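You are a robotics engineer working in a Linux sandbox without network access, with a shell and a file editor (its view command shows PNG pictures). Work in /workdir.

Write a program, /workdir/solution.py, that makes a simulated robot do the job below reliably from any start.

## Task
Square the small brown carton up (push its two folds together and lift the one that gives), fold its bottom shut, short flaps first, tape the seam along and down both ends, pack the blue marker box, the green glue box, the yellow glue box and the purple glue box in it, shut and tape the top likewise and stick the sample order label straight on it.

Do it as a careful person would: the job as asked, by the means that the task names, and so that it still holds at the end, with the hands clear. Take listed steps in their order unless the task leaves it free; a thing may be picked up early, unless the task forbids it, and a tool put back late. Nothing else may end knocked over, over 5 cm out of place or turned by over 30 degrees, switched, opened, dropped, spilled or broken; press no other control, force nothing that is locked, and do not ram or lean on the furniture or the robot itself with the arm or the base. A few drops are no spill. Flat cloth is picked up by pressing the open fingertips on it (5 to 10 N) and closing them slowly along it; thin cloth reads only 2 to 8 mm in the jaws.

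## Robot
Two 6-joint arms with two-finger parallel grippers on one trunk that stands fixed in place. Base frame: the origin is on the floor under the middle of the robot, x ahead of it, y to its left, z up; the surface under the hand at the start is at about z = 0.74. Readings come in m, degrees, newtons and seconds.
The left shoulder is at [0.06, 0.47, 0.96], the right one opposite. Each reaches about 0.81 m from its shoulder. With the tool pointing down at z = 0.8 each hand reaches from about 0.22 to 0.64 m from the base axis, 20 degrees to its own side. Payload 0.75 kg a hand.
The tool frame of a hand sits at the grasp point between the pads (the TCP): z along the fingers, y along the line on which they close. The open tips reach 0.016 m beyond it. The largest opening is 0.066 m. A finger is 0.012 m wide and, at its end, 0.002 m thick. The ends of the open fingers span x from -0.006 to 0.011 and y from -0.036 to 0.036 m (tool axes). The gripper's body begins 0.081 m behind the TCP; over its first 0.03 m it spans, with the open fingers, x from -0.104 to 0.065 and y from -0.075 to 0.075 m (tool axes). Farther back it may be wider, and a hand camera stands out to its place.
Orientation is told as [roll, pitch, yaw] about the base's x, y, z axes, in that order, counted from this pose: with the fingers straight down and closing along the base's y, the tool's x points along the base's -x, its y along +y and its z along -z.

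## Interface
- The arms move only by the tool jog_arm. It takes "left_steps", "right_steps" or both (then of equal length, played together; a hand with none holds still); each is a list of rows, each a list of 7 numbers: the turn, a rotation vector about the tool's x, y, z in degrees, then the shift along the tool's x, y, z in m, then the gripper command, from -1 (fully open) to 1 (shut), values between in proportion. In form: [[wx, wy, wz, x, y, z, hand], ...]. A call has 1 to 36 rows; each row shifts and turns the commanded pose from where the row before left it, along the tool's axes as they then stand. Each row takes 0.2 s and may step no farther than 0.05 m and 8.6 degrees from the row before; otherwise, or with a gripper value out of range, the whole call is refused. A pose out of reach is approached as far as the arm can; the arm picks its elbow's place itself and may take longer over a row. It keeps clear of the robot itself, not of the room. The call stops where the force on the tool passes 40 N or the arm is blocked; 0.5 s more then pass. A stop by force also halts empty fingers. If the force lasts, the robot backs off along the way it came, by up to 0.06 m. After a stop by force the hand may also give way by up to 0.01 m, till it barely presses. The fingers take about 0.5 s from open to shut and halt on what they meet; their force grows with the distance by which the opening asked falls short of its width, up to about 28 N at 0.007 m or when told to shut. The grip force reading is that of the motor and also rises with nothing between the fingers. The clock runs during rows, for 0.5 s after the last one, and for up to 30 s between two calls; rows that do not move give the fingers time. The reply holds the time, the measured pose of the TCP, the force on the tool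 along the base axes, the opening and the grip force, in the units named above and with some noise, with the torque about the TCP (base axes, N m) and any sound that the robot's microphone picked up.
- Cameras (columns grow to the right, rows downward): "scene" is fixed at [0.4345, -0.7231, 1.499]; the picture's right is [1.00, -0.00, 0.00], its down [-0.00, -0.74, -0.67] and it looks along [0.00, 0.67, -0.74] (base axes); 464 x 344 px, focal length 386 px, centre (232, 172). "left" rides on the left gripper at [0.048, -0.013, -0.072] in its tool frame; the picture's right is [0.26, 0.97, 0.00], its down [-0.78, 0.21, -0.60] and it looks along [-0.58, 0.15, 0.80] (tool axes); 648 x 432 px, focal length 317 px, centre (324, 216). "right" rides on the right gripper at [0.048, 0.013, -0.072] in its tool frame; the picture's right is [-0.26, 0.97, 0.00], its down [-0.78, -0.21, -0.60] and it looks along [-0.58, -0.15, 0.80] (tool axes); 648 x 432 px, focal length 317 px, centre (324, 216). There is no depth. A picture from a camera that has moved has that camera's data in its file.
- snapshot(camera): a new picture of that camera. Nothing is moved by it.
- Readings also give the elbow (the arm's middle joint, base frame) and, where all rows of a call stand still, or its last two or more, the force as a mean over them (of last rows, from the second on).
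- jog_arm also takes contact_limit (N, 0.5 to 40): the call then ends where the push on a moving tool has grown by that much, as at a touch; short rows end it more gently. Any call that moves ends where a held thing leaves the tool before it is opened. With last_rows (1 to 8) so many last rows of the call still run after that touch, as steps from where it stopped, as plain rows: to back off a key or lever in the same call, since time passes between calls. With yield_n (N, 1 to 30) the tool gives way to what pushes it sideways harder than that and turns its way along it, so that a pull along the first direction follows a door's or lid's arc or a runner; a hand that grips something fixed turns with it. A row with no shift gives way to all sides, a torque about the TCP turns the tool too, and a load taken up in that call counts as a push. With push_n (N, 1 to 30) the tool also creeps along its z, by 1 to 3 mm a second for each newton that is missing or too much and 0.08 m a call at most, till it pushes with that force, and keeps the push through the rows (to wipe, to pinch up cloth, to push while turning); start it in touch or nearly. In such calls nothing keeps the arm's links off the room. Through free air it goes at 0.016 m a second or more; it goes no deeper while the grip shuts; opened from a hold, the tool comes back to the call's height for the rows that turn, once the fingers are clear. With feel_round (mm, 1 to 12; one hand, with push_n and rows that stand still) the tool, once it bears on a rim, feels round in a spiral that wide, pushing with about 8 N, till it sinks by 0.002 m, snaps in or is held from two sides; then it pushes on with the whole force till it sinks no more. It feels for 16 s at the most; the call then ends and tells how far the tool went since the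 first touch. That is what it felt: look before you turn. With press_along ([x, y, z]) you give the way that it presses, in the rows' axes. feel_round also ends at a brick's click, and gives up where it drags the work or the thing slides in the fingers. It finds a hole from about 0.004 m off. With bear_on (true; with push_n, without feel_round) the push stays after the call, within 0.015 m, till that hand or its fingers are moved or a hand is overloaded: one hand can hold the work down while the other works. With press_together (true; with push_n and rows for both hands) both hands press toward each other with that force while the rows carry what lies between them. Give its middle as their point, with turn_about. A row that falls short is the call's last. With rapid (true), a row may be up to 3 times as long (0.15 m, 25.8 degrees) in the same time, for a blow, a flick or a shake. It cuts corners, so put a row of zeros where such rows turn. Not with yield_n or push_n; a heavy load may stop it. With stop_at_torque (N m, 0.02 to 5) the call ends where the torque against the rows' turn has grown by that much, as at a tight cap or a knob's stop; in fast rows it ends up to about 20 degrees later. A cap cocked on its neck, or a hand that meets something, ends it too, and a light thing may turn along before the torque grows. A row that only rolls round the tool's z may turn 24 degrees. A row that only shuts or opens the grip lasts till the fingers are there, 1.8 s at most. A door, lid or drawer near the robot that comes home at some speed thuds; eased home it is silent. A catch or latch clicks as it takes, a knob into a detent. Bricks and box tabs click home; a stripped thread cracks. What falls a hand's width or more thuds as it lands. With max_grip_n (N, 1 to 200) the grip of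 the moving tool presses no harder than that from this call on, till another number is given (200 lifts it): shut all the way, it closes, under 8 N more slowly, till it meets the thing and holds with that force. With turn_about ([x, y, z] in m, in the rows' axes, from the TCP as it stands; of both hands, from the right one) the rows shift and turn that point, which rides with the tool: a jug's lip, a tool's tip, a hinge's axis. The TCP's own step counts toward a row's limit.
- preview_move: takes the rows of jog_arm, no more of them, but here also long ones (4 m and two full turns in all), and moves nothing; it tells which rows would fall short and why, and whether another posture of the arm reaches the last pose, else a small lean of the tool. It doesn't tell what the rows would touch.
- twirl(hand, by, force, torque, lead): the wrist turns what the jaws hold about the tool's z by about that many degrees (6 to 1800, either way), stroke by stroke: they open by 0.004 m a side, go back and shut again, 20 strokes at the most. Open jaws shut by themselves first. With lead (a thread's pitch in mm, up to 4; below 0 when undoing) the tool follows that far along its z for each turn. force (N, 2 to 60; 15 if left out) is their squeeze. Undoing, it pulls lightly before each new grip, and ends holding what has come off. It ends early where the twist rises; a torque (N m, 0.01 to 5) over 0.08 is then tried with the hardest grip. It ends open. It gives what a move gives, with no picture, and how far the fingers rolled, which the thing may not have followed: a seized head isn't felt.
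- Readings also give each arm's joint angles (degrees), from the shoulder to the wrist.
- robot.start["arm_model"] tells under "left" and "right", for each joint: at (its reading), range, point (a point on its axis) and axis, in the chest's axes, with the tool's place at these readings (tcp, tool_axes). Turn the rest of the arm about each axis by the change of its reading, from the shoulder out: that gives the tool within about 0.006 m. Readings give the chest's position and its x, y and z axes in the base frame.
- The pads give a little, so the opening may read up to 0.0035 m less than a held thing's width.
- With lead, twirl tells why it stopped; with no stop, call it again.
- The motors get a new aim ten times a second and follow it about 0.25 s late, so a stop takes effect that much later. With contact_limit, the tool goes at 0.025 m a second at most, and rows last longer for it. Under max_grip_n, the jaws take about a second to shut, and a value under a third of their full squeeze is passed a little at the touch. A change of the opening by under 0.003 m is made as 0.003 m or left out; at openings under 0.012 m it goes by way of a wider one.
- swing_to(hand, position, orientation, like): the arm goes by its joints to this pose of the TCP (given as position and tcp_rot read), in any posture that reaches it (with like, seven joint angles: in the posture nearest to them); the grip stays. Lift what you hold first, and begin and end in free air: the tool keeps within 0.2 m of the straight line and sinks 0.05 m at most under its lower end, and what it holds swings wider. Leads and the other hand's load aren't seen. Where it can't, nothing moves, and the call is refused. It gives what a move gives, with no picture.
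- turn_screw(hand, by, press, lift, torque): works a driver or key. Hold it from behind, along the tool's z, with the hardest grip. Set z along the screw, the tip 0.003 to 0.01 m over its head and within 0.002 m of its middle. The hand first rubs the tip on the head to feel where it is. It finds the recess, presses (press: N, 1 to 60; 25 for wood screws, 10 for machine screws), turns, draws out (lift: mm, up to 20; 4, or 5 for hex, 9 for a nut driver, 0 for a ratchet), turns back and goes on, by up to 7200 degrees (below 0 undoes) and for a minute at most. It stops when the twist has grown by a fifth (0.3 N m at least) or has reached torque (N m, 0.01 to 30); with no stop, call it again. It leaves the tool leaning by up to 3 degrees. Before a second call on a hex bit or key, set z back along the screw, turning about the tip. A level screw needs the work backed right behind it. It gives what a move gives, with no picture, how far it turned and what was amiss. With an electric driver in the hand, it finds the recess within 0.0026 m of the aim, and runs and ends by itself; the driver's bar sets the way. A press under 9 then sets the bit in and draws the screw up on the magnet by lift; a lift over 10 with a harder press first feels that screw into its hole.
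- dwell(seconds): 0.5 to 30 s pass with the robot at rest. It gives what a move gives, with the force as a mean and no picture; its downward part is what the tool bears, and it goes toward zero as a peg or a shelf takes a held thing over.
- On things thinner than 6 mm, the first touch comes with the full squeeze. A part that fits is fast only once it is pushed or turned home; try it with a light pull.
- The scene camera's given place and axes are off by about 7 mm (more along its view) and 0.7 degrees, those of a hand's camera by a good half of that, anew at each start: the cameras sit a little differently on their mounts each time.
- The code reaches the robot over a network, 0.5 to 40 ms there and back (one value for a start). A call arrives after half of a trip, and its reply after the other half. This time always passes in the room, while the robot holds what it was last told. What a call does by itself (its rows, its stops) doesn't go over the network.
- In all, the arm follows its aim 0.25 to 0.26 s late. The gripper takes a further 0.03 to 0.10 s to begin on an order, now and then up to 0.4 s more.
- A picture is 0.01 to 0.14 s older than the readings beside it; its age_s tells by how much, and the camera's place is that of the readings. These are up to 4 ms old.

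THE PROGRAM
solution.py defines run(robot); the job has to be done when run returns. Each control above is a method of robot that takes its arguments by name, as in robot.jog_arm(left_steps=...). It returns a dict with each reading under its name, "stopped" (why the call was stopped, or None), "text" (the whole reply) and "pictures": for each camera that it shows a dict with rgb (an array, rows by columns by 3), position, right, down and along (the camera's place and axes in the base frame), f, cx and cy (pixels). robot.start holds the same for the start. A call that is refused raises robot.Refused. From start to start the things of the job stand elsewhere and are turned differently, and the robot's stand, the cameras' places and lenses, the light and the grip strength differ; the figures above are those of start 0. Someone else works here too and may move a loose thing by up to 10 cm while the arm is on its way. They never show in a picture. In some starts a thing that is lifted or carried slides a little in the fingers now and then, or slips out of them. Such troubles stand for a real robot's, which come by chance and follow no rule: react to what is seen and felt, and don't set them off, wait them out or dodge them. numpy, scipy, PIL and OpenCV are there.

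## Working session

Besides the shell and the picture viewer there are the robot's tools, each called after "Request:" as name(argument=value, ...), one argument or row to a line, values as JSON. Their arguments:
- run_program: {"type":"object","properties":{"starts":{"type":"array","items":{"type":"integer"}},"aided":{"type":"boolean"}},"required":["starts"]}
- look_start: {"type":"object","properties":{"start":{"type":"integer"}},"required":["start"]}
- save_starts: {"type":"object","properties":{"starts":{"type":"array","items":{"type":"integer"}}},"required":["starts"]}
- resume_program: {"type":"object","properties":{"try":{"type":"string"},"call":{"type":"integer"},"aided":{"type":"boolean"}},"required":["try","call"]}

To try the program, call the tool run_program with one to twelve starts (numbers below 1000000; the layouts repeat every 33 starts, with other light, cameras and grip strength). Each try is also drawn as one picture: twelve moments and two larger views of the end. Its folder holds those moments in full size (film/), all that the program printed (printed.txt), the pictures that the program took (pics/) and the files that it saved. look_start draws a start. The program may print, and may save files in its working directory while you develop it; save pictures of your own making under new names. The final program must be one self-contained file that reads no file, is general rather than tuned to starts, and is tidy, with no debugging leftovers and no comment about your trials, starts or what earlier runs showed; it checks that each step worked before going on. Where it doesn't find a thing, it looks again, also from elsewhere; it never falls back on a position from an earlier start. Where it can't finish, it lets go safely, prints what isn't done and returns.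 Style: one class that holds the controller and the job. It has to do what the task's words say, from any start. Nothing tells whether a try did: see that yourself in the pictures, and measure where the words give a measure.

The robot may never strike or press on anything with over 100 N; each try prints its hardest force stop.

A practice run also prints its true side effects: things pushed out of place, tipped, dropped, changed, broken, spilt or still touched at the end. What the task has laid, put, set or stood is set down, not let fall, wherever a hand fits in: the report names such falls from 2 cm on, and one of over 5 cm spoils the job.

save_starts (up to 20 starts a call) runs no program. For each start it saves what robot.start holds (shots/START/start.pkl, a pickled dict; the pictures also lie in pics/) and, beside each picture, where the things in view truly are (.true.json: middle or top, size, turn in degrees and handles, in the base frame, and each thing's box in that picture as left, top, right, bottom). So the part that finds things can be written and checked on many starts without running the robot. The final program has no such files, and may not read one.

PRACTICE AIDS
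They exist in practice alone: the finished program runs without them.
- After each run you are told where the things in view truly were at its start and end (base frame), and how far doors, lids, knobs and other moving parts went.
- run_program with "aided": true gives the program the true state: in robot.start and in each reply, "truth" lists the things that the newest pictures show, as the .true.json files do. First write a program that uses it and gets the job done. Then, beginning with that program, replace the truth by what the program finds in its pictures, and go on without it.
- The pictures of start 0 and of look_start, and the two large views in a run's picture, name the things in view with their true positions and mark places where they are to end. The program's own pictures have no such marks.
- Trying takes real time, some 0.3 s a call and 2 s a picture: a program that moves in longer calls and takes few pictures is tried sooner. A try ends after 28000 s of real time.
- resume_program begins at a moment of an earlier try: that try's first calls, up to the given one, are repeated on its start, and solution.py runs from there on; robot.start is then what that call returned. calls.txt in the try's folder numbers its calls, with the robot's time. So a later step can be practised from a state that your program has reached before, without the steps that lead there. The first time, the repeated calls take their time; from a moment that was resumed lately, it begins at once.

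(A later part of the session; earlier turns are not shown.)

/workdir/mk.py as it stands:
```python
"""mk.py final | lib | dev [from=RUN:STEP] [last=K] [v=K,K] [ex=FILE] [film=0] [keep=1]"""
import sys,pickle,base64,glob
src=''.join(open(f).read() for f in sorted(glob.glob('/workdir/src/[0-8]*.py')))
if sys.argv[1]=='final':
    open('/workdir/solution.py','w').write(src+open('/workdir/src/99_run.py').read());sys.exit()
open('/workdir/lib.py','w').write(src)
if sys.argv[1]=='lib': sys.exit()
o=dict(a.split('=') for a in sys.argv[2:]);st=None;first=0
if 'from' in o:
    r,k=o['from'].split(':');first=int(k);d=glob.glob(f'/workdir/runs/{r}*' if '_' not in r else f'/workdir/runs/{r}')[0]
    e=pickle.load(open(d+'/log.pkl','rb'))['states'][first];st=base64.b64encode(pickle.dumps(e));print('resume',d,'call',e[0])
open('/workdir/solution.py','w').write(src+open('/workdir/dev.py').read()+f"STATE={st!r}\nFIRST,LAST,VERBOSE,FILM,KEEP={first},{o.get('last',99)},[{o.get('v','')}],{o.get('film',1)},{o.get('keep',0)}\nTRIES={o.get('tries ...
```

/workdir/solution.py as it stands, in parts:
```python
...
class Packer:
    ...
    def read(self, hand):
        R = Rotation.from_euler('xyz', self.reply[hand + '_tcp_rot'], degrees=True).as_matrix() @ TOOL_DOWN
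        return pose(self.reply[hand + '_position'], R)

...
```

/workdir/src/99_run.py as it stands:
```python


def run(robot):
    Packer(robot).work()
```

```bash
cd /workdir && python3 mk.py dev from=120_start228:20 ex=ex/look2.py && cat ex/look2.py
```

```text
resume /workdir/runs/120_start228 call 551
def job(c):
    rim=c.rim();I=[]
    for h,pt,off in (RIGHT,(.12,0,-.04),(.2,-.12,.08)),(LEFT,(-.12,0,-.04),(-.13,.1,.2)),(RIGHT,(-.12,0,-.04),(-.12,-.12,.2)),(LEFT,(0,0,0),(0,.02,.25)):
        c.gap[h]=OPEN;c.travel({h:c.vantage(h,carry(rim,pt),rim[:3,:3]@np.array(off))});v=c.picture(h);I.append(v.rgb[...,::-1])
        for sx in -1,1:
            for z in 0,-.025,-.05,-.101:
                p=project(v,carry(rim,(sx*.122,.04,z)));I[-1]=cv2.circle(np.ascontiguousarray(I[-1]),(int(p[0]),int(p[1])),2,(0,0,255),-1) if sx*pt[0]>0 else I[-1]
    cv2.imwrite('ends.png',np.vstack([np.hstack(I[:2]),np.hstack(I[2:])]))
```

Request:
resume_program(
  try="120_start228",
  call=551,
  aided=true,
)

```text
start 228: the program ran to its end; ended at 1014 s after 11 calls; force stops 0; side effects: none; picture: runs/122_start228/film.png
truly, at the start (base frame, m): small brown carton middle [0.43, 0.025, 0.742], turned -90.0 degrees; blue marker box middle [0.511, 0.429, 0.76], turned -160.0 degrees; small brown carton inside top [0.385, 0.025, 0.828], turned -90.0 degrees; green glue box middle [0.297, 0.273, 0.761], turned 68.0 degrees; yellow glue box middle [0.438, 0.219, 0.754], turned 126.0 degrees; purple glue box middle [0.323, 0.394, 0.754], turned -31.0 degrees; sample order label middle [0.525, -0.36, 0.815], turned -90.0 degrees; small brown carton back bottom flap middle [0.336, -0.145, 0.752], turned to 0.0 degrees (shut 90.0, open 0.0); small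 brown carton front bottom flap middle [0.336, 0.025, 0.742], turned to 0.0 degrees (shut 90.0, open 0.0); small brown carton left bottom flap middle [0.34, 0.06, 0.749], turned to 0.0 degrees (shut 90.0, open 0.0); small brown carton back wall middle [0.43, -0.145, 0.752], turned to 178.0 degrees (shut 90.0, open 0.0); small brown carton left wall middle [0.43, 0.06, 0.749], turned to 2.0 degrees (shut 90.0, open 0.0); small brown carton back top flap middle [0.524, -0.145, 0.752], turned to 0.0 degrees (shut 90.0, open 0.0); small brown carton front top flap middle [0.524, 0.025, 0.742], turned to 0.0 degrees (shut 90.0, open 0.0); small brown carton left top flap middle [0.52, 0.06, 0.749], turned to 0.0 degrees (shut 90.0, open 0.0); label feeder middle [0.551, -0.36, 0.777], turned -90.0 degrees
truly, at the end (base frame, m): small brown carton middle [0.36, -0.14, 0.792], turned 160.0 degrees; sample order label middle [0.375, -0.096, 0.845], turned -110.0 degrees; small brown carton back top flap middle [0.399, -0.015, 0.843], turned to 90.5 degrees (shut 90.0, open 0.0); small brown carton right top flap middle [0.313, -0.028, 0.829], turned to 103.2 degrees (shut 90.0, open 0.0); small brown carton front top flap middle [0.375, -0.099, 0.843], turned to 90.6 degrees (shut 90.0, open 0.0); small brown carton right wall middle [0.273, -0.015, 0.792], turned to 87.8 degrees (shut 90.0, open 0.0); small brown carton left top flap middle [0.462, -0.086, 0.829], turned to 103.6 degrees (shut 90.0, open 0.0); small brown carton back wall middle [0.414, 0.025, 0.792], turned to 92.2 degrees (shut 90.0, open 0.0); small brown carton right bottom flap middle [0.314, -0.029, 0.745], turned to 89.7 degrees (shut 90.0, open 0.0); small brown carton left wall middle [0.502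, -0.099, 0.792], turned to 87.8 degrees (shut 90.0, open 0.0); label feeder middle [0.551, -0.36, 0.777], turned -90.0 degrees
truly, parts that move: small brown carton back bottom flap turns from 90 (shut) to 0 (open) degrees: 0 at the start, 0 to 90.7 on the way, 90 at the end; small brown carton front bottom flap turns from 90 (shut) to 0 (open) degrees: 0 at the start, -0.3 to 90.6 on the way, 90 at the end; small brown carton left bottom flap turns from 90 (shut) to 0 (open) degrees: 0 at the start, -0.1 to 165.1 on the way, 89.7 at the end; small brown carton back wall turns from 90 (shut) to 0 (open) degrees: 178 at the start, 46.9 to 178 on the way, 92.2 at the end; small brown carton left wall turns from 90 (shut) to 0 (open) degrees: 2 at the start, 2 to 133.1 on the way, 87.8 at the end; small brown carton back top flap turns from 90 (shut) to 0 (open) degrees: 0 at the start, -45.1 to 90.6 on the way, 90.5 at the end; small brown carton front top flap turns from 90 (shut) to 0 (open) degrees: 0 at the start, -37.7 to 90.6 on the way, 90.6 at the end; small brown carton left top flap turns from 90 (shut) to 0 (open) degrees: 0 at the start, -40.4 to 172 on the way, 103.6 at the end
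```

View /workdir/runs/122_start228/ends.png

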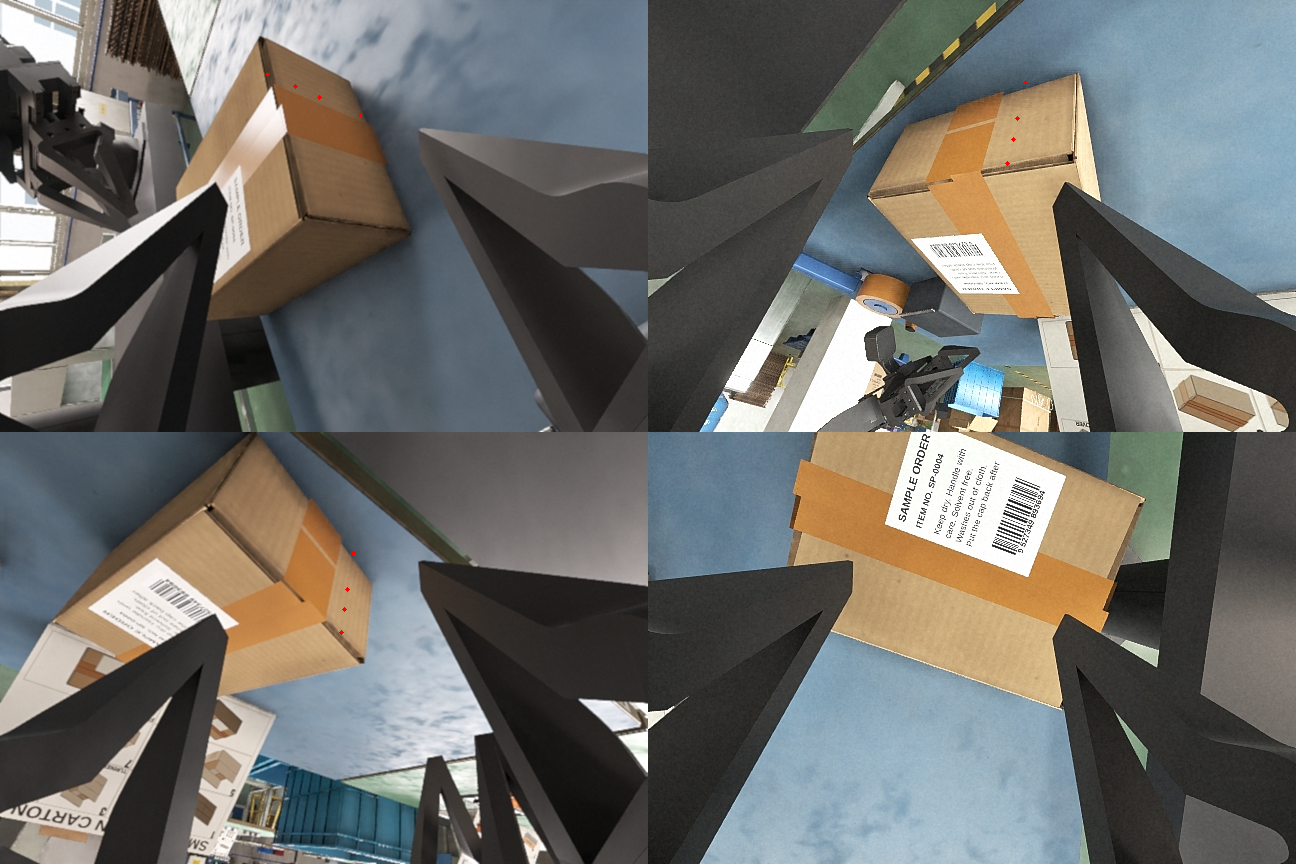

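```bash
cd /workdir && python3 mk.py final && python3 -m pyflakes solution.py 2>/dev/null; python3 -c "import ast;ast.parse(open('solution.py').read())" && grep -n "open(\|imwrite\|pickle\|truth" solution.py; cp solution.py final_a.py
```

```text
(no output)
```

Request:
run_program(
  starts=[300,301,302,303,304,305],
)

```text
start 300: the program ran to its end; ended at 1135 s after 581 calls; force stops 0; side effects: none; picture: runs/123_start300/film.png
truly, at the start (base frame, m): blue marker box middle [0.467, 0.415, 0.76], turned 49.0 degrees; small brown carton inside top [0.288, -0.053, 0.828], turned -75.0 degrees; green glue box middle [0.577, 0.003, 0.761], turned 27.0 degrees; yellow glue box middle [0.268, 0.207, 0.754], turned -159.0 degrees; purple glue box middle [0.282, 0.362, 0.754], turned -131.0 degrees; sample order label middle [0.482, -0.383, 0.815], turned -81.0 degrees; small brown carton left wall middle [0.322, -0.007, 0.749], turned to 2.0 degrees (shut 90.0, open 0.0); small brown carton back wall middle [0.374, -0.205, 0.752], turned to 178.0 degrees (shut 90.0, open 0.0); small brown carton front bottom flap middle [0.24, -0.065, 0.742], turned to 0.0 degrees (shut 90.0, open 0.0); small brown carton left bottom flap middle [0.235, -0.03, 0.749], turned to 0.0 degrees (shut 90.0, open 0.0); small brown carton front top flap middle [0.421, -0.017, 0.742], turned to 0.0 degrees (shut 90.0, open 0.0); small brown carton back bottom flap middle [0.283, -0.229, 0.752], turned to 0.0 degrees (shut 90.0, open 0.0); small brown carton left top flap middle [0.409, 0.016, 0.749], turned to 0.0 degrees (shut 90.0, open 0.0); small brown carton back top flap middle [0.465, -0.182, 0.752], turned to 0.0 degrees (shut 90.0, open 0.0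); label feeder middle [0.508, -0.379, 0.777], turned -81.0 degrees
truly, at the end (base frame, m): small brown carton middle [0.339, -0.126, 0.792], turned 157.0 degrees; sample order label middle [0.352, -0.083, 0.845], turned -112.0 degrees; label feeder middle [0.508, -0.379, 0.777], turned -81.0 degrees; blue tape gun middle [0.418, -0.525, 0.769], turned 8.0 degrees; small brown carton front top flap middle [0.355, -0.087, 0.843], turned to 90.6 degrees (shut 90.0, open 0.0)
truly, parts that move: small brown carton left wall turns from 90 (shut) to 0 (open) degrees: 2 at the start, 2 to 134.1 on the way, 87.8 at the end; small brown carton back wall turns from 90 (shut) to 0 (open) degrees: 178 at the start, 45.9 to 178 on the way, 92.2 at the end; small brown carton front bottom flap turns from 90 (shut) to 0 (open) degrees: 0 at the start, -1.5 to 90.8 on the way, 90.3 at the end; small brown carton left bottom flap turns from 90 (shut) to 0 (open) degrees: 0 at the start, 0 to 172 on the way, 90 at the end; small brown carton front top flap turns from 90 (shut) to 0 (open) degrees: 0 at the start, -41.1 to 90.6 on the way, 90.6 at the end; small brown carton back bottom flap turns from 90 (shut) to 0 (open) degrees: 0 at the start, -1.5 to 90.8 on the way, 90.3 at the end; small brown carton left top flap turns from 90 (shut) to 0 (open) degrees: 0 at the start, -41.2 to 172 on the way, 103.7 at the end; small brown carton back top flap turns from 90 (shut) to 0 (open) degrees: 0 at the start, -40.4 to 90.6 on the way, 90.5 at the end
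Trying to make room: stopped in row 4 (left hand): the held thing left the tool; the commanded pose is now the measured one
The carton is packed, taped and labelled.

start 301: the program ran to its end; ended at 1222 s after 612 calls; force stops 0; side effects: none; picture: runs/123_start301/film.png
truly, at the start (base frame, m): small brown carton middle [0.271, -0.051, 0.742], turned -68.0 degrees; blue marker box middle [0.542, 0.165, 0.76], turned 76.0 degrees; small brown carton inside top [0.229, -0.068, 0.828], turned -68.0 degrees; green glue box middle [0.379, 0.209, 0.761], turned 136.0 degrees; yellow glue box middle [0.251, 0.18, 0.754], turned -118.0 degrees; purple glue box middle [0.357, 0.354, 0.754], turned 30.0 degrees; sample order label middle [0.411, -0.394, 0.815], turned -80.0 degrees; small brown carton back wall middle [0.335, -0.208, 0.752], turned to 178.0 degrees (shut 90.0, open 0.0); small brown carton back top flap middle [0.422, -0.172, 0.752], turned to 0.0 degrees (shut 90.0, open 0.0); small brown carton back bottom flap middle [0.249, -0.244, 0.752], turned to 0.0 degrees (shut 90.0, open 0.0); small brown carton left wall middle [0.257, -0.018, 0.749], turned to 2.0 degrees (shut 90.0, open 0.0); small brown carton front top flap middle [0.357, -0.015, 0.742], turned to 0.0 degrees (shut 90.0, open 0.0); small brown carton left top flap middle [0.34, 0.016, 0.749], turned to 0.0 degrees (shut 90.0, open 0.0); small brown carton left bottom flap middle [0.174, -0.053, 0.749], turned to 0.0 degrees (shut 90.0, open 0.0); label feeder middle [0.437, -0.389, 0.777], turned -80.0 degrees
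truly, at the end (base frame, m): small brown carton middle [0.36, -0.134, 0.792], turned 159.0 degrees; sample order label middle [0.372, -0.088, 0.845], turned -109.0 degrees; label feeder middle [0.437, -0.389, 0.777], turned -80.0 degrees; blue tape gun middle [0.413, -0.565, 0.769], turned 18.0 degrees; small brown carton front top flap middle [0.375, -0.094, 0.843], turned to 90.6 degrees (shut 90.0, open 0.0)
truly, parts that move: small brown carton back wall turns from 90 (shut) to 0 (open) degrees: 178 at the start, 48.7 to 178 on the way, 92.1 at the end; small brown carton back top flap turns from 90 (shut) to 0 (open) degrees: 0 at the start, -41.4 to 90.6 on the way, 90.5 at the end; small brown carton back bottom flap turns from 90 (shut) to 0 (open) degrees: 0 at the start, 0 to 90.6 on the way, 90.2 at the end; small brown carton left wall turns from 90 (shut) to 0 (open) degrees: 2 at the start, 2 to 131.3 on the way, 87.9 at the end; small brown carton front top flap turns from 90 (shut) to 0 (open) degrees: 0 at the start, -38.6 to 90.6 on the way, 90.6 at the end; small brown carton left top flap turns from 90 (shut) to 0 (open) degrees: 0 at the start, -40.9 to 172 on the way, 103.7 at the end; small brown carton left bottom flap turns from 90 (shut) to 0 (open) degrees: 0 at the start, -1.8 to 164.5 on the way, 89.9 at the end; small brown carton right wall turns from 90 (shut) to 0 (open) degrees: 2 at the start, 2 to 131.3 on the way, 87.9 at the end
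Trying to make room: stopped in row 4 (left hand): the held thing left the tool; the commanded pose is now the measured one
Trying to pack the purple box: the purple is not where it was
Trying to stick the label on: the label is not where it was
The carton is packed, taped and labelled.

start 302: the program ran to its end; ended at 1054 s after 516 calls; force stops 0; side effects: none; picture: runs/123_start302/film.png
truly, at the start (base frame, m): blue marker box middle [0.618, 0.383, 0.76], turned 100.0 degrees; small brown carton inside top [0.301, 0.062, 0.828], turned -75.0 degrees; green glue box middle [0.552, 0.028, 0.761], turned -62.0 degrees; yellow glue box middle [0.323, 0.302, 0.754], turned -103.0 degrees; purple glue box middle [0.266, 0.462, 0.754], turned 16.0 degrees; sample order label middle [0.385, -0.283, 0.815], turned -86.0 degrees; small brown carton back wall middle [0.387, -0.091, 0.752], turned to 178.0 degrees (shut 90.0, open 0.0); small brown carton left wall middle [0.335, 0.107, 0.749], turned to 2.0 degrees (shut 90.0, open 0.0); small brown carton front bottom flap middle [0.254, 0.049, 0.742], turned to 0.0 degrees (shut 90.0, open 0.0); small brown carton back bottom flap middle [0.297, -0.115, 0.752], turned to 0.0 degrees (shut 90.0, open 0.0); small brown carton left bottom flap middle [0.248, 0.084, 0.749], turned to 0.0 degrees (shut 90.0, open 0.0); small brown carton front top flap middle [0.435, 0.097, 0.742], turned to 0.0 degrees (shut 90.0, open 0.0); small brown carton back top flap middle [0.478, -0.067, 0.752], turned to 0.0 degrees (shut 90.0, open 0.0); small brown carton left top flap middle [0.422, 0.13, 0.749], turned to 0.0 degrees (shut 90.0, open 0.0); label feeder middle [0.411, -0.281, 0.777],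 turned -86.0 degrees
truly, at the end (base frame, m): small brown carton middle [0.345, -0.131, 0.792], turned 158.0 degrees; sample order label middle [0.358, -0.088, 0.845], turned -112.0 degrees; label feeder middle [0.41, -0.281, 0.777], turned -86.0 degrees; blue tape gun middle [0.481, -0.477, 0.769], turned 17.0 degrees; small brown carton front top flap middle [0.361, -0.09, 0.843], turned to 90.6 degrees (shut 90.0, open 0.0)
truly, parts that move: small brown carton back wall turns from 90 (shut) to 0 (open) degrees: 178 at the start, 46.3 to 178 on the way, 91.9 at the end; small brown carton left wall turns from 90 (shut) to 0 (open) degrees: 2 at the start, 2 to 133.7 on the way, 88.1 at the end; small brown carton front bottom flap turns from 90 (shut) to 0 (open) degrees: 0 at the start, -0.1 to 90.6 on the way, 90.2 at the end; small brown carton back bottom flap turns from 90 (shut) to 0 (open) degrees: 0 at the start, 0 to 90.6 on the way, 90.2 at the end; small brown carton left bottom flap turns from 90 (shut) to 0 (open) degrees: 0 at the start, 0 to 172 on the way, 89.8 at the end; small brown carton front top flap turns from 90 (shut) to 0 (open) degrees: 0 at the start, -39.9 to 90.6 on the way, 90.6 at the end; small brown carton back top flap turns from 90 (shut) to 0 (open) degrees: 0 at the start, -38.5 to 90.6 on the way, 90.5 at the end; small brown carton left top flap turns from 90 (shut) to 0 (open) degrees: 0 at the start, -39.1 to 172 on the way, 103.9 at the end
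The carton is packed, taped and labelled.

start 303: the program ran to its end; ended at 1056 s after 536 calls; force stops 0; side effects: none; picture: runs/123_start303/film.png
truly, at the start (base frame, m): small brown carton middle [0.308, -0.011, 0.742], turned -79.0 degrees; blue marker box middle [0.537, 0.167, 0.76], turned -84.0 degrees; small brown carton inside top [0.265, -0.02, 0.828], turned -79.0 degrees; green glue box middle [0.481, 0.432, 0.761], turned 70.0 degrees; yellow glue box middle [0.326, 0.203, 0.754], turned -54.0 degrees; purple glue box middle [0.312, 0.34, 0.754], turned -74.0 degrees; sample order label middle [0.44, -0.352, 0.815], turned -83.0 degrees; small brown carton left wall middle [0.301, 0.024, 0.749], turned to 2.0 degrees (shut 90.0, open 0.0); small brown carton left bottom flap middle [0.213, 0.006, 0.749], turned to 0.0 degrees (shut 90.0, open 0.0); small brown carton front bottom flap middle [0.216, -0.03, 0.742], turned to 0.0 degrees (shut 90.0, open 0.0); small brown carton back wall middle [0.342, -0.177, 0.752], turned to 178.0 degrees (shut 90.0, open 0.0); small brown carton back bottom flap middle [0.25, -0.196, 0.752], turned to 0.0 degrees (shut 90.0, open 0.0); small brown carton left top flap middle [0.39, 0.041, 0.749], turned to 0.0 degrees (shut 90.0, open 0.0); small brown carton front top flap middle [0.4, 0.008, 0.742], turned to 0.0 degrees (shut 90.0, open 0.0); small brown carton back top flap middle [0.434, -0.159, 0.752], turned to 0.0 degrees (shut 90.0, open 0.0)
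truly, at the end (base frame, m): small brown carton middle [0.352, -0.134, 0.792], turned 158.0 degrees; sample order label middle [0.364, -0.09, 0.845], turned -112.0 degrees; label feeder middle [0.466, -0.348, 0.777], turned -83.0 degrees; blue tape gun middle [0.455, -0.527, 0.769], turned 13.0 degrees; small brown carton front top flap middle [0.368, -0.094, 0.843], turned to 90.6 degrees (shut 90.0, open 0.0)
truly, parts that move: small brown carton left wall turns from 90 (shut) to 0 (open) degrees: 2 at the start, 2 to 132.5 on the way, 87.8 at the end; small brown carton left bottom flap turns from 90 (shut) to 0 (open) degrees: 0 at the start, -0.2 to 172 on the way, 89.9 at the end; small brown carton front bottom flap turns from 90 (shut) to 0 (open) degrees: 0 at the start, -1 to 90.6 on the way, 90.2 at the end; small brown carton back wall turns from 90 (shut) to 0 (open) degrees: 178 at the start, 47.5 to 178 on the way, 92.2 at the end; small brown carton back bottom flap turns from 90 (shut) to 0 (open) degrees: 0 at the start, -0.4 to 90.6 on the way, 90.2 at the end; small brown carton left top flap turns from 90 (shut) to 0 (open) degrees: 0 at the start, -40.7 to 172 on the way, 103.7 at the end; small brown carton front top flap turns from 90 (shut) to 0 (open) degrees: 0 at the start, -40.9 to 90.6 on the way, 90.6 at the end; small brown carton back top flap turns from 90 (shut) to 0 (open) degrees: 0 at the start, -40 to 90.6 on the way, 90.5 at the end
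Trying to pack the green box: stopped in row 4 (left hand): the held thing left the tool; the commanded pose is now the measured one
The carton is packed, taped and labelled.

start 304: the program ran to its end; ended at 1158 s after 577 calls; force stops 0; side effects: none; picture: runs/123_start304/film.png
truly, at the start (base frame, m): small brown carton middle [0.38, 0.125, 0.742], turned -90.0 degrees; blue marker box middle [0.518, 0.299, 0.76], turned -13.0 degrees; small brown carton inside top [0.335, 0.125, 0.828], turned -90.0 degrees; green glue box middle [0.532, 0.497, 0.761], turned 172.0 degrees; yellow glue box middle [0.351, 0.32, 0.754], turned 148.0 degrees; purple glue box middle [0.382, 0.445, 0.754], turned 72.0 degrees; sample order label middle [0.475, -0.26, 0.815], turned -90.0 degrees; small brown carton back wall middle [0.38, -0.045, 0.752], turned to 178.0 degrees (shut 90.0, open 0.0); small brown carton back bottom flap middle [0.286, -0.045, 0.752], turned to 0.0 degrees (shut 90.0, open 0.0); small brown carton back top flap middle [0.474, -0.045, 0.752], turned to 0.0 degrees (shut 90.0, open 0.0); small brown carton front bottom flap middle [0.286, 0.125, 0.742], turned to 0.0 degrees (shut 90.0, open 0.0); small brown carton left wall middle [0.38, 0.16, 0.749], turned to 2.0 degrees (shut 90.0, open 0.0); small brown carton left bottom flap middle [0.29, 0.16, 0.749], turned to 0.0 degrees (shut 90.0, open 0.0); small brown carton front top flap middle [0.474, 0.125, 0.742], turned to 0.0 degrees (shut 90.0, open 0.0); small brown carton left top flap middle [0.47, 0.16, 0.749], turned to 0.0 degrees (shut 90.0, open 0.0); label feeder middle [0.501, -0.26, 0.777], turned -90.0 degrees
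truly, at the end (base frame, m): small brown carton middle [0.36, -0.139, 0.792], turned 159.0 degrees; sample order label middle [0.374, -0.096, 0.845], turned -110.0 degrees; blue tape gun middle [0.399, -0.393, 0.769], turned 1.0 degrees; label feeder middle [0.501, -0.26, 0.777], turned -90.0 degrees; small brown carton front top flap middle [0.375, -0.099, 0.843], turned to 90.6 degrees (shut 90.0, open 0.0)
truly, parts that move: small brown carton back wall turns from 90 (shut) to 0 (open) degrees: 178 at the start, 47.1 to 178 on the way, 92.2 at the end; small brown carton back bottom flap turns from 90 (shut) to 0 (open) degrees: 0 at the start, 0 to 90.7 on the way, 90.2 at the end; small brown carton back top flap turns from 90 (shut) to 0 (open) degrees: 0 at the start, -44.6 to 90.6 on the way, 90.5 at the end; small brown carton front bottom flap turns from 90 (shut) to 0 (open) degrees: 0 at the start, 0 to 90.7 on the way, 90.2 at the end; small brown carton left wall turns from 90 (shut) to 0 (open) degrees: 2 at the start, 2 to 132.9 on the way, 87.8 at the end; small brown carton left bottom flap turns from 90 (shut) to 0 (open) degrees: 0 at the start, -0.3 to 172 on the way, 89.9 at the end; small brown carton front top flap turns from 90 (shut) to 0 (open) degrees: 0 at the start, -38.8 to 90.6 on the way, 90.6 at the end; small brown carton left top flap turns from 90 (shut) to 0 (open) degrees: 0 at the start, -39.8 to 172 on the way, 103.7 at the end
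Trying to make room: stopped in row 4 (left hand): the held thing left the tool; the commanded pose is now the measured one
Trying to pack the green box: stopped in row 14 (left hand): the held thing left the tool; the commanded pose is now the measured one
The carton is packed, taped and labelled.

start 305: the program ran to its end; ended at 1220 s after 639 calls; force stops 0; side effects: none; picture: runs/123_start305/film.png
truly, at the start (base frame, m): small brown carton middle [0.48, 0.075, 0.742], turned -90.0 degrees; blue marker box middle [0.575, 0.28, 0.76], turned -1.0 degrees; small brown carton inside top [0.435, 0.075, 0.828], turned -90.0 degrees; green glue box middle [0.538, 0.397, 0.761], turned -121.0 degrees; yellow glue box middle [0.338, 0.269, 0.754], turned 132.0 degrees; purple glue box middle [0.355, 0.446, 0.754], turned -113.0 degrees; sample order label middle [0.575, -0.31, 0.815], turned -90.0 degrees; small brown carton back bottom flap middle [0.386, -0.095, 0.752], turned to 0.0 degrees (shut 90.0, open 0.0); small brown carton back wall middle [0.48, -0.095, 0.752], turned to 178.0 degrees (shut 90.0, open 0.0); small brown carton front bottom flap middle [0.386, 0.075, 0.742], turned to 0.0 degrees (shut 90.0, open 0.0); small brown carton left bottom flap middle [0.39, 0.11, 0.749], turned to 0.0 degrees (shut 90.0, open 0.0); small brown carton left wall middle [0.48, 0.11, 0.749], turned to 2.0 degrees (shut 90.0, open 0.0); small brown carton back top flap middle [0.574, -0.095, 0.752], turned to 0.0 degrees (shut 90.0, open 0.0); small brown carton front top flap middle [0.574, 0.075, 0.742], turned to 0.0 degrees (shut 90.0, open 0.0); small brown carton left top flap middle [0.57, 0.11, 0.749], turned to 0.0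 degrees (shut 90.0, open 0.0); label feeder middle [0.601, -0.31, 0.777], turned -90.0 degrees
truly, at the end (base frame, m): small brown carton middle [0.355, -0.136, 0.792], turned 161.0 degrees; sample order label middle [0.37, -0.092, 0.844], turned -108.0 degrees; blue tape gun middle [0.503, -0.445, 0.769], turned 10.0 degrees; small brown carton front top flap middle [0.369, -0.095, 0.842], turned to 91.0 degrees (shut 90.0, open 0.0); label feeder middle [0.601, -0.31, 0.777], turned -90.0 degrees
truly, parts that move: small brown carton back bottom flap turns from 90 (shut) to 0 (open) degrees: 0 at the start, 0 to 91.1 on the way, 90.2 at the end; small brown carton back wall turns from 90 (shut) to 0 (open) degrees: 178 at the start, 45 to 178 on the way, 90.2 at the end; small brown carton front bottom flap turns from 90 (shut) to 0 (open) degrees: 0 at the start, -1.5 to 91.1 on the way, 90.2 at the end; small brown carton left bottom flap turns from 90 (shut) to 0 (open) degrees: 0 at the start, -0.8 to 172 on the way, 89.9 at the end; small brown carton left wall turns from 90 (shut) to 0 (open) degrees: 2 at the start, 2 to 135 on the way, 89.8 at the end; small brown carton back top flap turns from 90 (shut) to 0 (open) degrees: 0 at the start, -42.8 to 91.1 on the way, 91 at the end; small brown carton front top flap turns from 90 (shut) to 0 (open) degrees: 0 at the start, -40.2 to 91 on the way, 91 at the end; small brown carton left top flap turns from 90 (shut) to 0 (open) degrees: 0 at the start, -41.5 to 172 on the way, 103.7 at the end
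Trying to make room: stopped in row 10 (left hand): the held thing left the tool; the commanded pose is now the measured one
Trying to pack the purple box: the purple is not where it was
Trying to stick the label on: the label is not where it was
The carton is packed, taped and labelled.
```

View /workdir/runs/123_start305/film.png

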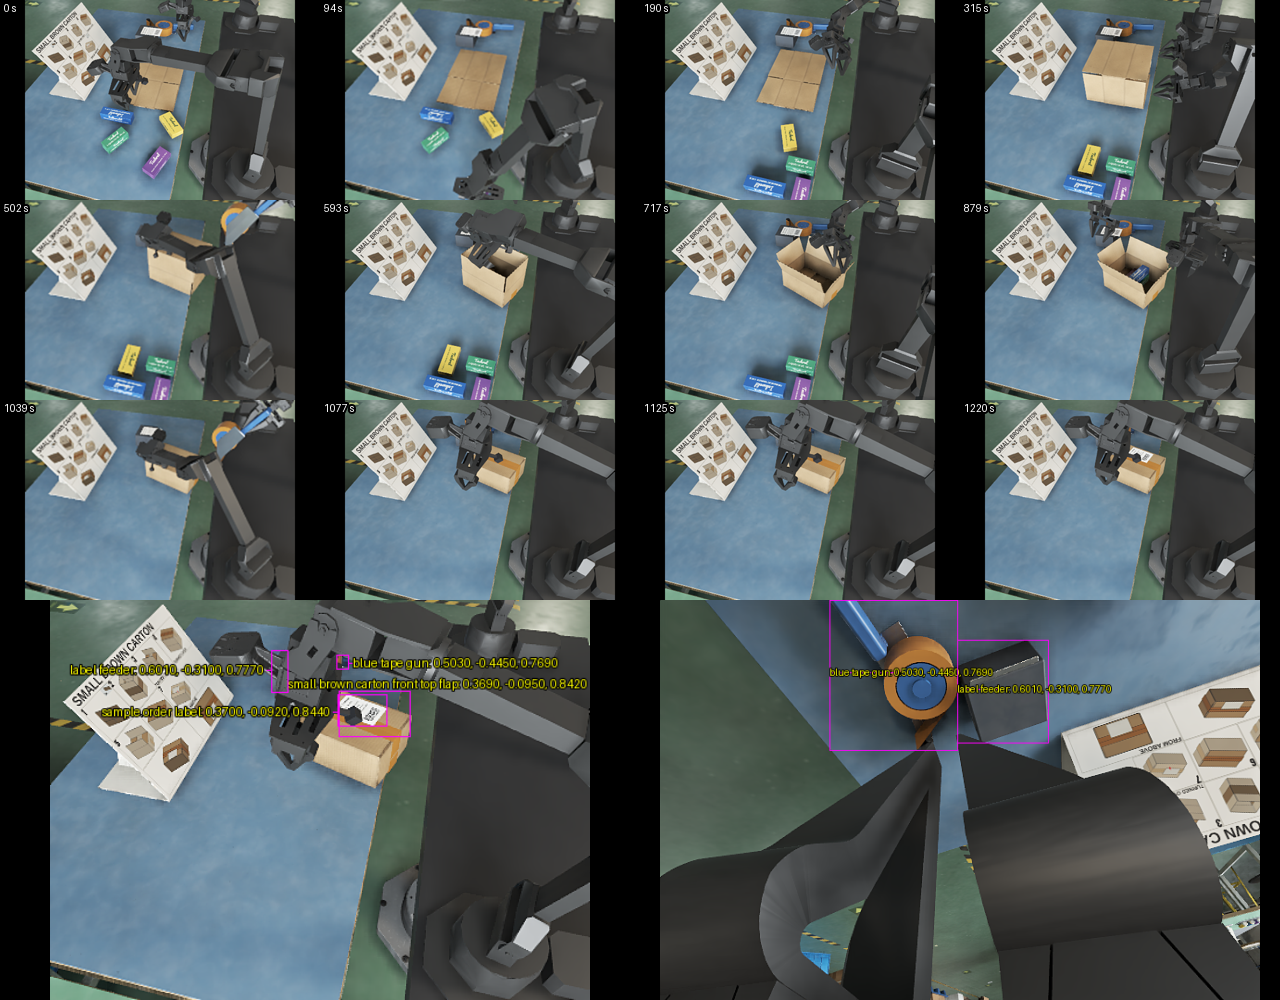

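```bash
cd /workdir && cat src/40_boxes.py
```

```text
    # ---- The boxes

    def pick(self, name, turn, tilt, roll=0., back=0.):
        """Take a box across its width, with the tool tilted along it. The box turns and rolls to fit the jaws."""
        def at(z):
            box = flat_pose(*self.place[name][:2], self.place[name][2] + turn, TABLE + z + abs(roll) / 3000)
            return {LEFT: box @ pose(size[2] / 2 * Z, rx(roll)) @ pose(-size[2] / 2 * Z) @ grasp}

        size, self.gap[LEFT] = BOXES[name], OPEN
        grasp = pose((-back, 0, size[2] - .004), pointing(X, tilt))
        self.park(RIGHT)
        self.reach(at(.1))
        self.confirm(name, LEFT)
        self.move(at(.045))
        self.settle(LEFT)
        self.confirm(name, LEFT)
        self.probe(at(0))
        self.grip({LEFT: 0}, force=15)
        self.expect(abs(self.opening(LEFT) - size[1]) < .006, f'the {name} box is not in the fingers')
        box = inverse(grasp)
        self.held[LEFT] = SimpleNamespace(name=name, pose=box, points=beads(cuboid(box, size, (size[2] / 2 + .004) * Z)),
                                          width=size[1], mass=.08, tip=TIP * Z)
        del self.world[name]
        self.move(at(.07))
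        self.inspect(LEFT, [LEFT], .004)

    def fetch(self, name):
        """Take a box in the way that suits its place in the carton."""
        self.perform(partial(self.pick, name), [(turn, PACKING[name][3], roll) for roll in (0, -10, 10) for turn in (0, 180)],
                     [LEFT], [name])

    def put(self, *figures):
        """Set the box in the hand down on the table, where it can be fetched from."""
        box = self.held[LEFT]
        low = flat_pose(*figures, TABLE + .001) @ inverse(box.pose)
        self.reach({LEFT: shifted(low, .07 * Z)})
        self.move({LEFT: low}, speed=.08)
        self.grip({LEFT: OPEN})
        self.held[LEFT] = None
        self.note(box.name, figures)
        self.shift({LEFT: .08 * Z})
        self.require(lambda: self.feasible(self.fetch, box.name), 'the box could not be taken up again')

    def tow(self, name, turn, tilt, *step):
        """Drag a box under two fingertips to where it can be taken."""
        def at(figures, z):
            return {LEFT: flat_pose(*figures, TABLE + BOXES[name][2] + z) @ tips(np.zeros(3), rz(turn) @ pointing(Y, tilt))}

        way, self.gap[LEFT] = np.linspace(self.place[name], self.place[name] + step, 5), OPEN
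        self.reach(at(way[0], .08))
        self.confirm(name, LEFT)
        self.move(at(way[0], .02))
        self.move(at(way[0], .002), speed=.03)
        self.press({LEFT: -5 * Z})
        self.move(*(at(figures, .002) for figures in way[1:]), speed=.03, turn=15)
        self.move(at(way[-1], .08), pushes={LEFT: 0 * Z})
        for figures in way[1:]:
            self.note(name, figures)
            self.require(lambda: self.nearness(name, ['table']) > .006, 'the box would touch something')
        self.require(lambda: distance(self.world[name][0], [self.table]).max() < .01, 'the box would come too near the edge')
        self.require(lambda: self.feasible(self.fetch, name), 'the box could not be taken up')
        self.watch(name, [LEFT])

    def put_aside(self, name):
        """Carry a box out of the zones. If it can only be taken awkwardly, rather drag it a little."""
        def free(figures):
            points = beads(resting_shape(name, figures)[name][0], .02)
            return (distance(points, self.zones).min() > .01 and distance(points, self.solids([name, 'table'])).min() > .022
                    and distance(points, [self.table]).max() == 0)

        def carry_off(*grasp):
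            if grasp:
                self.pick(name, *grasp)
            self.perform(self.put, spots, [LEFT])

        spots = sorted(product(np.arange(.22, .68, .02), np.arange(.16, .66, .02), (-90, -45, 0, 45, 90, 180)),
                       key=lambda f: np.hypot(f[0] - .3, f[1] - .55) + (f[2] % 90) / 1000)
        spots = list(filter(free, spots))
        grasps = product((0, 180, -15, 15, 165, 195, -25, 25, 155, 205), (10, -15, 25, -30, 35, 45), (0, -12, 12), (0, .025))
        drags = product((0, 180), (0, 9), np.arange(-2, 3) * .035, np.arange(-2, 3) * .035, (0, -30, 30))
        ways = [(2 * abs(wrap(g[0], 180)) + abs(g[1]) + 2 * abs(g[2]) + 500 * g[3], partial(carry_off, *g)) for g in grasps]
        ways += [(55 + 50 * norm(np.array(d[2:]) * (1, 1, .001)), partial(self.tow, name, *d)) for d in drags if any(d[2:])]
        if self.held[LEFT]:
            return carry_off()
        return self.perform(lambda _, way: way(), sorted(ways, key=lambda way: way[0]), [LEFT], [name])

    def make_room(self):
        """Clear the boxes out of the carton's way, and bring it to where it can be squared up."""
        def workable(figures, wary=0):
            self.wary, self.world = wary, {name: solids for name, solids in self.world.items() if name not in BOXES}
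            if np.any(figures != self.place['carton'][:3]):
                self.drag(figures)
            self.upend()

        here = self.place['carton'][:3]
        places = [here, *np.array(list(product(np.arange(.33, .5, .02), np.arange(-.13, .18, .02), (-90, -100, -80, -72, -64))))]
        places.sort(key=lambda f: norm((f - (.43, -.05, -90)) * [1, 1, .003]) - .04 * (f is here))
        goal = next((f for wary in (1, .4, 0) for f in places if self.feasible(workable, f, wary)), None)
        self.expect(goal is not None, 'there is no room to square the carton up')
        zones = [cuboid(flat_pose(*f), (.42, .285, .1)) for f in np.linspace(here, goal, 5)]
        zones += [cuboid(flat_pose(*goal), (.24, .15, .1), -.28 * X), cuboid(flat_pose(*goal), (.32, .5, .1), (-.085, -.1, 0)),
                  cuboid(flat_pose(*FILLING), (.14, .3, .1), .14 * Y), *disc(flat_pose(*FILLING), .175, .1, (0, 0, 0))]
        self.zones = zones
        for name in sorted(BOXES, key=lambda name: -self.place[name][1]) * 2:
            if distance(beads(self.world[name][0], .02), zones).min() < .002:
                self.put_aside(name)
        for k in range(4):
            here = self.place['carton'][:3]
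            if norm((here - goal) * [1, 1, .003]) < .02 and self.feasible(workable, here):
                return
            self.drag(goal + bool(k) * np.clip(goal - here, [-.005, -.005, -1], [.005, .005, 1]))
        raise Trouble('the carton does not slide into place')

    def pack(self, name):
        """Set a box into its place in the carton. If it lands on another one, take it out again and clear its place."""
        def lower(lean, turn):
            def at(z, y=0., more=0):
                box = floor @ pose((0, y, z), ry(-lean - more) @ rx(roll)) @ pose(-height * Z, rz(yaw + turn))
                return {LEFT: box @ inverse(held.pose)}

            held, height = self.held[LEFT], BOXES[name][2] - .004
            floor = flat_pose(*self.place['carton'][:3], TABLE + .005 + height + .023 * sin(roll)) @ pose(middle)
            off, up = -.03 if roll else .025, TABLE - floor[2, 3]
            self.reach(at(up + .26, off, 12))
            self.inspect(LEFT, [LEFT], .004)
            self.confirm('carton')
            way = [at(up + .26, off, 12), at(up + .19, off, 6), at(up + .13, off / 2)]
            self.move(*way[1:], at(min(.05, up + .12)), speed=.1)
            self.settle(LEFT)
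            self.move(at(0), speed=.03)
            if not earlier or (self.tool(LEFT) - self.target(LEFT))[2, 3] < .011 + .002 * self.failures['landing']:
                self.grip({LEFT: held.width + spare})
                self.held[LEFT] = None
                self.move(at(.012, -wider / 2), speed=.04, gaps={LEFT: held.width + spare + wider})
            self.move(at(min(.04, up + .12), -wider / 2), *way[::-1])

        middle, yaw, roll, _, spare = PACKING[name]
        wider, earlier = spare * bool(roll), {'purple': ['yellow'], 'green': ['yellow', 'purple']}.get(name, [])
        if name in self.world:
            if not self.feasible(self.fetch, name):
                self.put_aside(name)
            self.fetch(name)
        if self.held[LEFT]:
            leans = sorted((0, 3, 6, 9), key=lambda lean: abs(lean - 120 * middle[0]))
            self.perform(lower, product(leans, (0, 180) if roll else (0,)), [LEFT], ['carton'])
        if self.held[LEFT]:
            self.failures['landing'] += 1
            self.put_aside(name)
            for other in earlier:
                self.arrange(*MARKS[other][0])
            raise Trouble(f'the {name} box lands on another one')
        for marks in MARKS[name]:
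            self.arrange(*marks)
        del self.place[name]

    def shove(self, middle, edge, lean, turn):
        """Push the box that lies lengthwise against its wall, to leave room for those that lie crosswise."""
        def at(y, z, roll):
            R = ry(-lean) @ rx(roll) @ pointing(X, 0) @ rz(turn)
            return {LEFT: flat_pose(*self.place['carton'][:3]) @ tips(np.array([middle, y, z]), R)}

        start, self.gap[LEFT] = min(.005, edge - .012), 0
        self.reach(at(start, .24, 3))
        self.move(at(start, .06, 3))
        self.move(at(start, .02, 3), speed=.06)
        self.move(at(.034, .02, 12), speed=.03)
        self.move(at(.015, .03, 6), at(.005, .24, 3))

    def nudge(self, name, start, end, lean, turn):
        """Push a box along the carton, from one place of its middle to another. The fingers' taper meets its upper edge."""
        def at(x, up=0.):
            point = np.array([x, .042 - max(0, up - .04) / 6 if roll else -.008, z + up])
            R = rx(roll) @ pointing(side * X, lean - (side < 0) * 100 * max(0, up - .04)) @ rz(turn)
            return {LEFT: flat_pose(*self.place['carton'][:3]) @ tips(point, R)}

        middle, _, roll, *_ = PACKING[name]
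        side, z = np.sign(start - end), middle[2] + BOXES[name][2] - .005
        behind = side * (BOXES[name][0 if roll else 1] / 2 + .006 + .012 * sin(lean + 17) / cos(lean + 17))
        start, end = np.clip(start + behind + side * .012, -.1, .1), end + behind
        self.gap[LEFT] = .008 if roll else .056
        self.reach(at(.3 * start, .24 - z))
        self.move(at(.5 * start, .13 - z), at(start, .04), speed=.08)
        for x in start, end:
            self.move(at(x), speed=.03)
            self.require(lambda: self.clearance(LEFT, self.goal[LEFT]) > -.003, 'the hand would touch the carton')
            self.expect(self.tool(LEFT)[2, 3] < self.target(LEFT)[2, 3] + .009, 'the fingers do not get behind the box')
        self.move(at(end + side * .012, .03), at(.5 * start, .13 - z), at(.3 * start, .24 - z))

    def look_inside(self, name):
        """How far along the carton the middle of a packed box lies, and how far across it the box begins."""
        if self.rehearsal:
            return PACKING[name][0][0], PACKING[name][0][1] - BOXES[name][1] / 2
        self.gap[LEFT] = OPEN
        self.travel({LEFT: self.vantage(LEFT, self.rim()[:3, 3], np.array([-.02, .03, .33]))})
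        view, top = self.picture(LEFT), TABLE + .007 + PACKING[name][0][2] + BOXES[name][2]
        self.doubtful.add('carton')
        self.expect(self.recognise('carton', [view], 0, .55), 'the carton is not where it was')
        along, across, _ = patch(view, flat_pose(*self.place['carton'][:3], top), name).T
        if len(along) < 300:
            self.note(name, self.place['carton'][:3])
            raise Trouble(f'the {name} box is not in the carton')
        return np.percentile(along, [5, 95]).mean(), np.percentile(across, 2)

    def arrange(self, name, low, high):
        """Nudge a packed box till its middle lies between two marks. Then shove the one that lies lengthwise against its wall."""
        shoved = False
        for _ in range(1 if self.rehearsal else 5):
            (middle, edge), slack = self.look_inside(name), .002 * (self.failures['arrange', name] // 3)
            if not low - slack <= middle <= high + slack:
                self.perform(partial(self.nudge, name, middle, (low + high) / 2),
                             [(lean, turn) for turn in (180, 0) for lean in (12, 20, 28, 6, 34)], [LEFT], ['carton'])
                shoved = False
            elif PACKING[name][1] == 0 and not (shoved and edge > .025 - slack):
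                self.perform(partial(self.shove, middle, edge), product((0, 3, 6, 9), (0, 180)), [LEFT], ['carton'])
                shoved = True
            else:
                return
            self.failures['arrange', name] += 1
        self.expect(False, f'the {name} box does not get into its place')
```

```bash
cd /workdir && ls runs/123_start300 runs/123_start300/film | head -40; ls runs/123_start300/pics | tail -8; cat mont.py
```

```text
runs/123_start300:
calls.txt
film
film.png
pics
printed.txt
solution.py

runs/123_start300/film:
00_0s.png
01_89s.png
02_153s.png
03_254s.png
04_393s.png
05_569s.png
06_613s.png
07_780s.png
08_896s.png
09_1036s.png
10_1047s.png
11_1135s.png
585_left.json
585_left.png
586_left.json
586_left.png
602_left.json
602_left.png
604_scene.json
604_scene.png
"""mont.py RUN n,n,n [cols scale] : montage of a run's own pictures"""
import sys,glob,cv2,numpy as np
r=sys.argv[1];ns=sys.argv[2].split(',');cols=int(sys.argv[3]) if len(sys.argv)>3 else 4;s=float(sys.argv[4]) if len(sys.argv)>4 else .5
I=[]
for n in ns:
    f=glob.glob(f'runs/{r}/pics/{int(n):03d}_*.png')[0];im=cv2.resize(cv2.imread(f),(int(648*s),int(432*s)),interpolation=cv2.INTER_AREA);cv2.putText(im,n,(3,14),0,.5,(0,255,255),1);I.append(im)
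I+=[I[0]*0]*(-len(I)%cols)
cv2.imwrite('v/a.png',np.vstack([np.hstack(I[k:k+cols]) for k in range(0,len(I),cols)]))
```

```bash
cd /workdir && cat src/70_label.py src/80_job.py src/99_run.py
```

```text
    # ---- The label

    def take_label(self, turn, dip, yaw):
        """Pinch the end of the label that stands out from the feeder, and draw it off."""
        def at(back, x=0., z=0.):
            T = flat_pose(*self.place['label'], FEEDER_TOP - .001)
            return {RIGHT: T @ label_grasp(turn, dip, yaw, x - .042, z) @ pose(-back * Z)}

        clear, self.gap[RIGHT] = .025 + .025 * sin(yaw), .016 + .03 * sin(dip)
        self.reach(at(clear, -.004, .045))
        self.confirm('label')
        self.move(at(clear))
        self.settle(RIGHT)
        self.move(at(0), speed=.04)
        self.settle(RIGHT)
        self.grip({RIGHT: 0})
        sheet = inverse(label_grasp(turn, 0, yaw)) @ pose(R=ry(DROOP)) @ pose(.041 * X)
        self.held[RIGHT] = SimpleNamespace(name='label', pose=sheet, **vars(EMPTY))
        self.move(at(0, -.006, .012), at(0, -.013, .06), at(0, -.018, .13), speed=.06)
        self.held[RIGHT].points = beads(cuboid(sheet, (*LABEL[:2], .02)))

    def label_place(self):
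        return self.rim() @ pose((0, -.04, .002))

    def rubber(self, x, y, z):
        return {LEFT: self.label_place() @ corner(np.array([x, y, z]), pointing(-Y, 50))}

    def lay_label(self):
        """Lay the label on the right flap, far edge first, and hold it down with the left hand while the right lets go."""
        def at(a, dip, z=0.):
            T = self.label_place() @ pose((.057, 0, z) - .098 * ry(a) @ X, ry(dip + DROOP)) @ pose(.041 * X)
            return {RIGHT: T @ inverse(held.pose)}

        held, self.gap[LEFT] = self.held[RIGHT], OPEN
        self.reach(at(38, 25, .04))
        self.travel({LEFT: self.vantage(LEFT, self.label_place()[:3, 3], np.array([.05, .1, .3]))})
        self.confirm('carton', LEFT)
        self.inspect(RIGHT, [LEFT], .003, droop=5)
        self.move(at(38, 25, .02))
        self.settle(RIGHT)
        self.move(at(38, 25), at(28, 28), at(18, 35), at(9, 40), speed=.03)
        self.held[RIGHT], self.gap[LEFT] = None, .03
        self.reach(self.rubber(.03, .08, .05))
        self.move(self.rubber(.03, 0, .03), self.rubber(.03, 0, .001), speed=.05)
        self.press({LEFT: -8 * Z})
        self.grip({RIGHT: .008})
        self.shift({RIGHT: self.rim()[:3, :3] @ (-.025, 0, .004)}, speed=.03)
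        self.shift({RIGHT: .07 * Z - .1 * Y}, speed=.06)
        self.move(self.rubber(-.04, 0, .001), speed=.04)
        self.move(self.rubber(-.04, .05, .06), pushes={LEFT: 0 * Z})

    def find_label(self):
        """How the label lies on the carton, or None."""
        if self.rehearsal:
            return np.zeros(3)
        self.gap[LEFT] = OPEN
        self.park(RIGHT)
        for offset in (-.02, .05, .3), (-.1, .1, .35):
            self.travel({LEFT: self.vantage(LEFT, self.label_place()[:3, 3], np.array(offset))})
            view = self.confirm('carton', LEFT)
            found = fit([view], lambda f: posed_shape('label', self.label_place() @ flat_pose(*f, 0)), np.zeros(3),
                        np.array([.02, .02, 10]))
            if found.share > .6 and found.count > 25:
                return found.figures
        return None

    def label(self):
        def action(*variant):
            self.take_label(*variant)
            self.perform(self.lay_label, touching=['carton'])

        if self.held[RIGHT]:
            self.perform(self.lay_label, touching=['carton'])
        elif not self.tries or self.find_label() is None:
            self.watch('label', [RIGHT])
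            grasps = sorted(product((1, -1), (15, 22, 30, 38, 45), (0, 20, 40, 55)), key=lambda g: 2 * g[1] + g[2])
            self.perform(action, grasps, [RIGHT], ['label', 'feeder'])
        figures = self.find_label()
        self.expect(figures is not None, 'the label is not on the carton')
        self.expect(abs(figures[2]) < 8, 'the label is not straight')

    def rub_label(self):
        """Rub the label down along both sides, from its middle outward."""
        def action():
            self.gap[LEFT] = .03
            self.reach(self.rubber(0, .05, .06))
            self.confirm('carton')
            for y, x in product((-.022, .022), (.038, -.038)):
                self.move(self.rubber(0, y, .02), pushes={LEFT: 0 * Z})
                self.move(self.rubber(0, y, .001), speed=.04, pushes={LEFT: -7 * Z})
                self.move(self.rubber(x, y, .001), speed=.04)
                self.move(self.rubber(x, y, .02), speed=.06, pushes={LEFT: 0 * Z})
            self.shift({LEFT: .05 * Z})

        self.perform(action, hands=[LEFT], touching=['carton'])

    # ---- The job

    def steps(self):
        sealing, filling, closing = (partial(self.handily, best) for best in (SEALING, FILLING, CLOSING))
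        return {'look over the table': self.survey,
                'make room': self.make_room,
                'square the carton up': self.square,
                'stand it on its top': self.upend,
                'fold the short bottom flaps': self.crease,
                'fold the long bottom flaps': partial(sealing, self.fold),
                'tape the bottom': partial(sealing, self.tape),
                'put the gun down': self.return_gun,
                'turn the carton over': partial(filling, self.turn_over),
                'spread the top flaps': partial(filling, self.flare),
                **{f'pack the {name} box': partial(filling, partial(self.pack, name)) for name in BOXES},
                'fold the short top flaps': partial(filling, self.crease),
                'fold the long top flaps': partial(closing, self.fold),
                'tape the top': partial(closing, self.tape),
                'put the gun back': self.return_gun,
                'stick the label on': partial(filling, self.label),
                'rub the label down': partial(filling, self.rub_label),
                'take the hands away': partial(self.park, *HANDS)}

    def withdraw(self):
        """Take the hands off the work. What has slipped out of them lies somewhere below."""
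        for hand, held in self.held.items():
            self.push[hand] = np.zeros(3)
            if held and abs(self.opening(hand) - held.width) > .007:
                T, self.held[hand] = self.tool(hand) @ held.pose, None
                self.note(held.name, [*T[:2, 3], heading(T)])
                self.doubtful.add(held.name)
        for hand in HANDS:
            with suppress(Trouble):
                self.grip({hand: 0 if self.held[hand] else max(self.gap[hand], min(OPEN, self.opening(hand) + .02))}, None)
        for hand, (back, up) in product(HANDS, ((.02, .015), (0, .04), (0, .04))):
            if self.clearance(hand, self.goal[hand]) < .06:
                with suppress(Trouble):
                    self.shift({hand: up * Z - back * self.target(hand)[:3, 2]}, speed=.06)

    def attempt(self, title, step):
        """Do a step. After trouble, take the hands away, look again at the things concerned and start it over."""
        self.doubtful, self.alarms, self.failures = set(), set(), Counter()
        for self.tries in range(TRIES):
            try:
                for name in sorted(self.doubtful & set(self.place) & set(self.world)):
                    self.watch(name)
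                    self.doubtful.remove(name)
                step()
                return True
            except (Trouble, ValueError) as trouble:
                print(f'Trying to {title}: {trouble}')
                self.withdraw()
        return False

    def free_hands(self):
        if self.held[LEFT]:
            self.put_aside(self.held[LEFT].name)
        if self.held[RIGHT] and self.held[RIGHT].name == 'gun':
            self.return_gun()
        if self.held[RIGHT]:
            self.grip({RIGHT: OPEN})
            self.held[RIGHT] = None

    def give_up(self):
        """Put down what the hands hold, and take them away."""
        for step in self.free_hands, partial(self.park, *HANDS):
            self.attempt('clear up', step)

    def work(self):
        steps = self.steps()
        for k, (title, step) in enumerate(steps.items()):
            if not self.attempt(title, step):
                self.give_up()
                print('Not done:', '; '.join(list(steps)[k:]))
                return
        print('The carton is packed, taped and labelled.')


def run(robot):
    Packer(robot).work()
```

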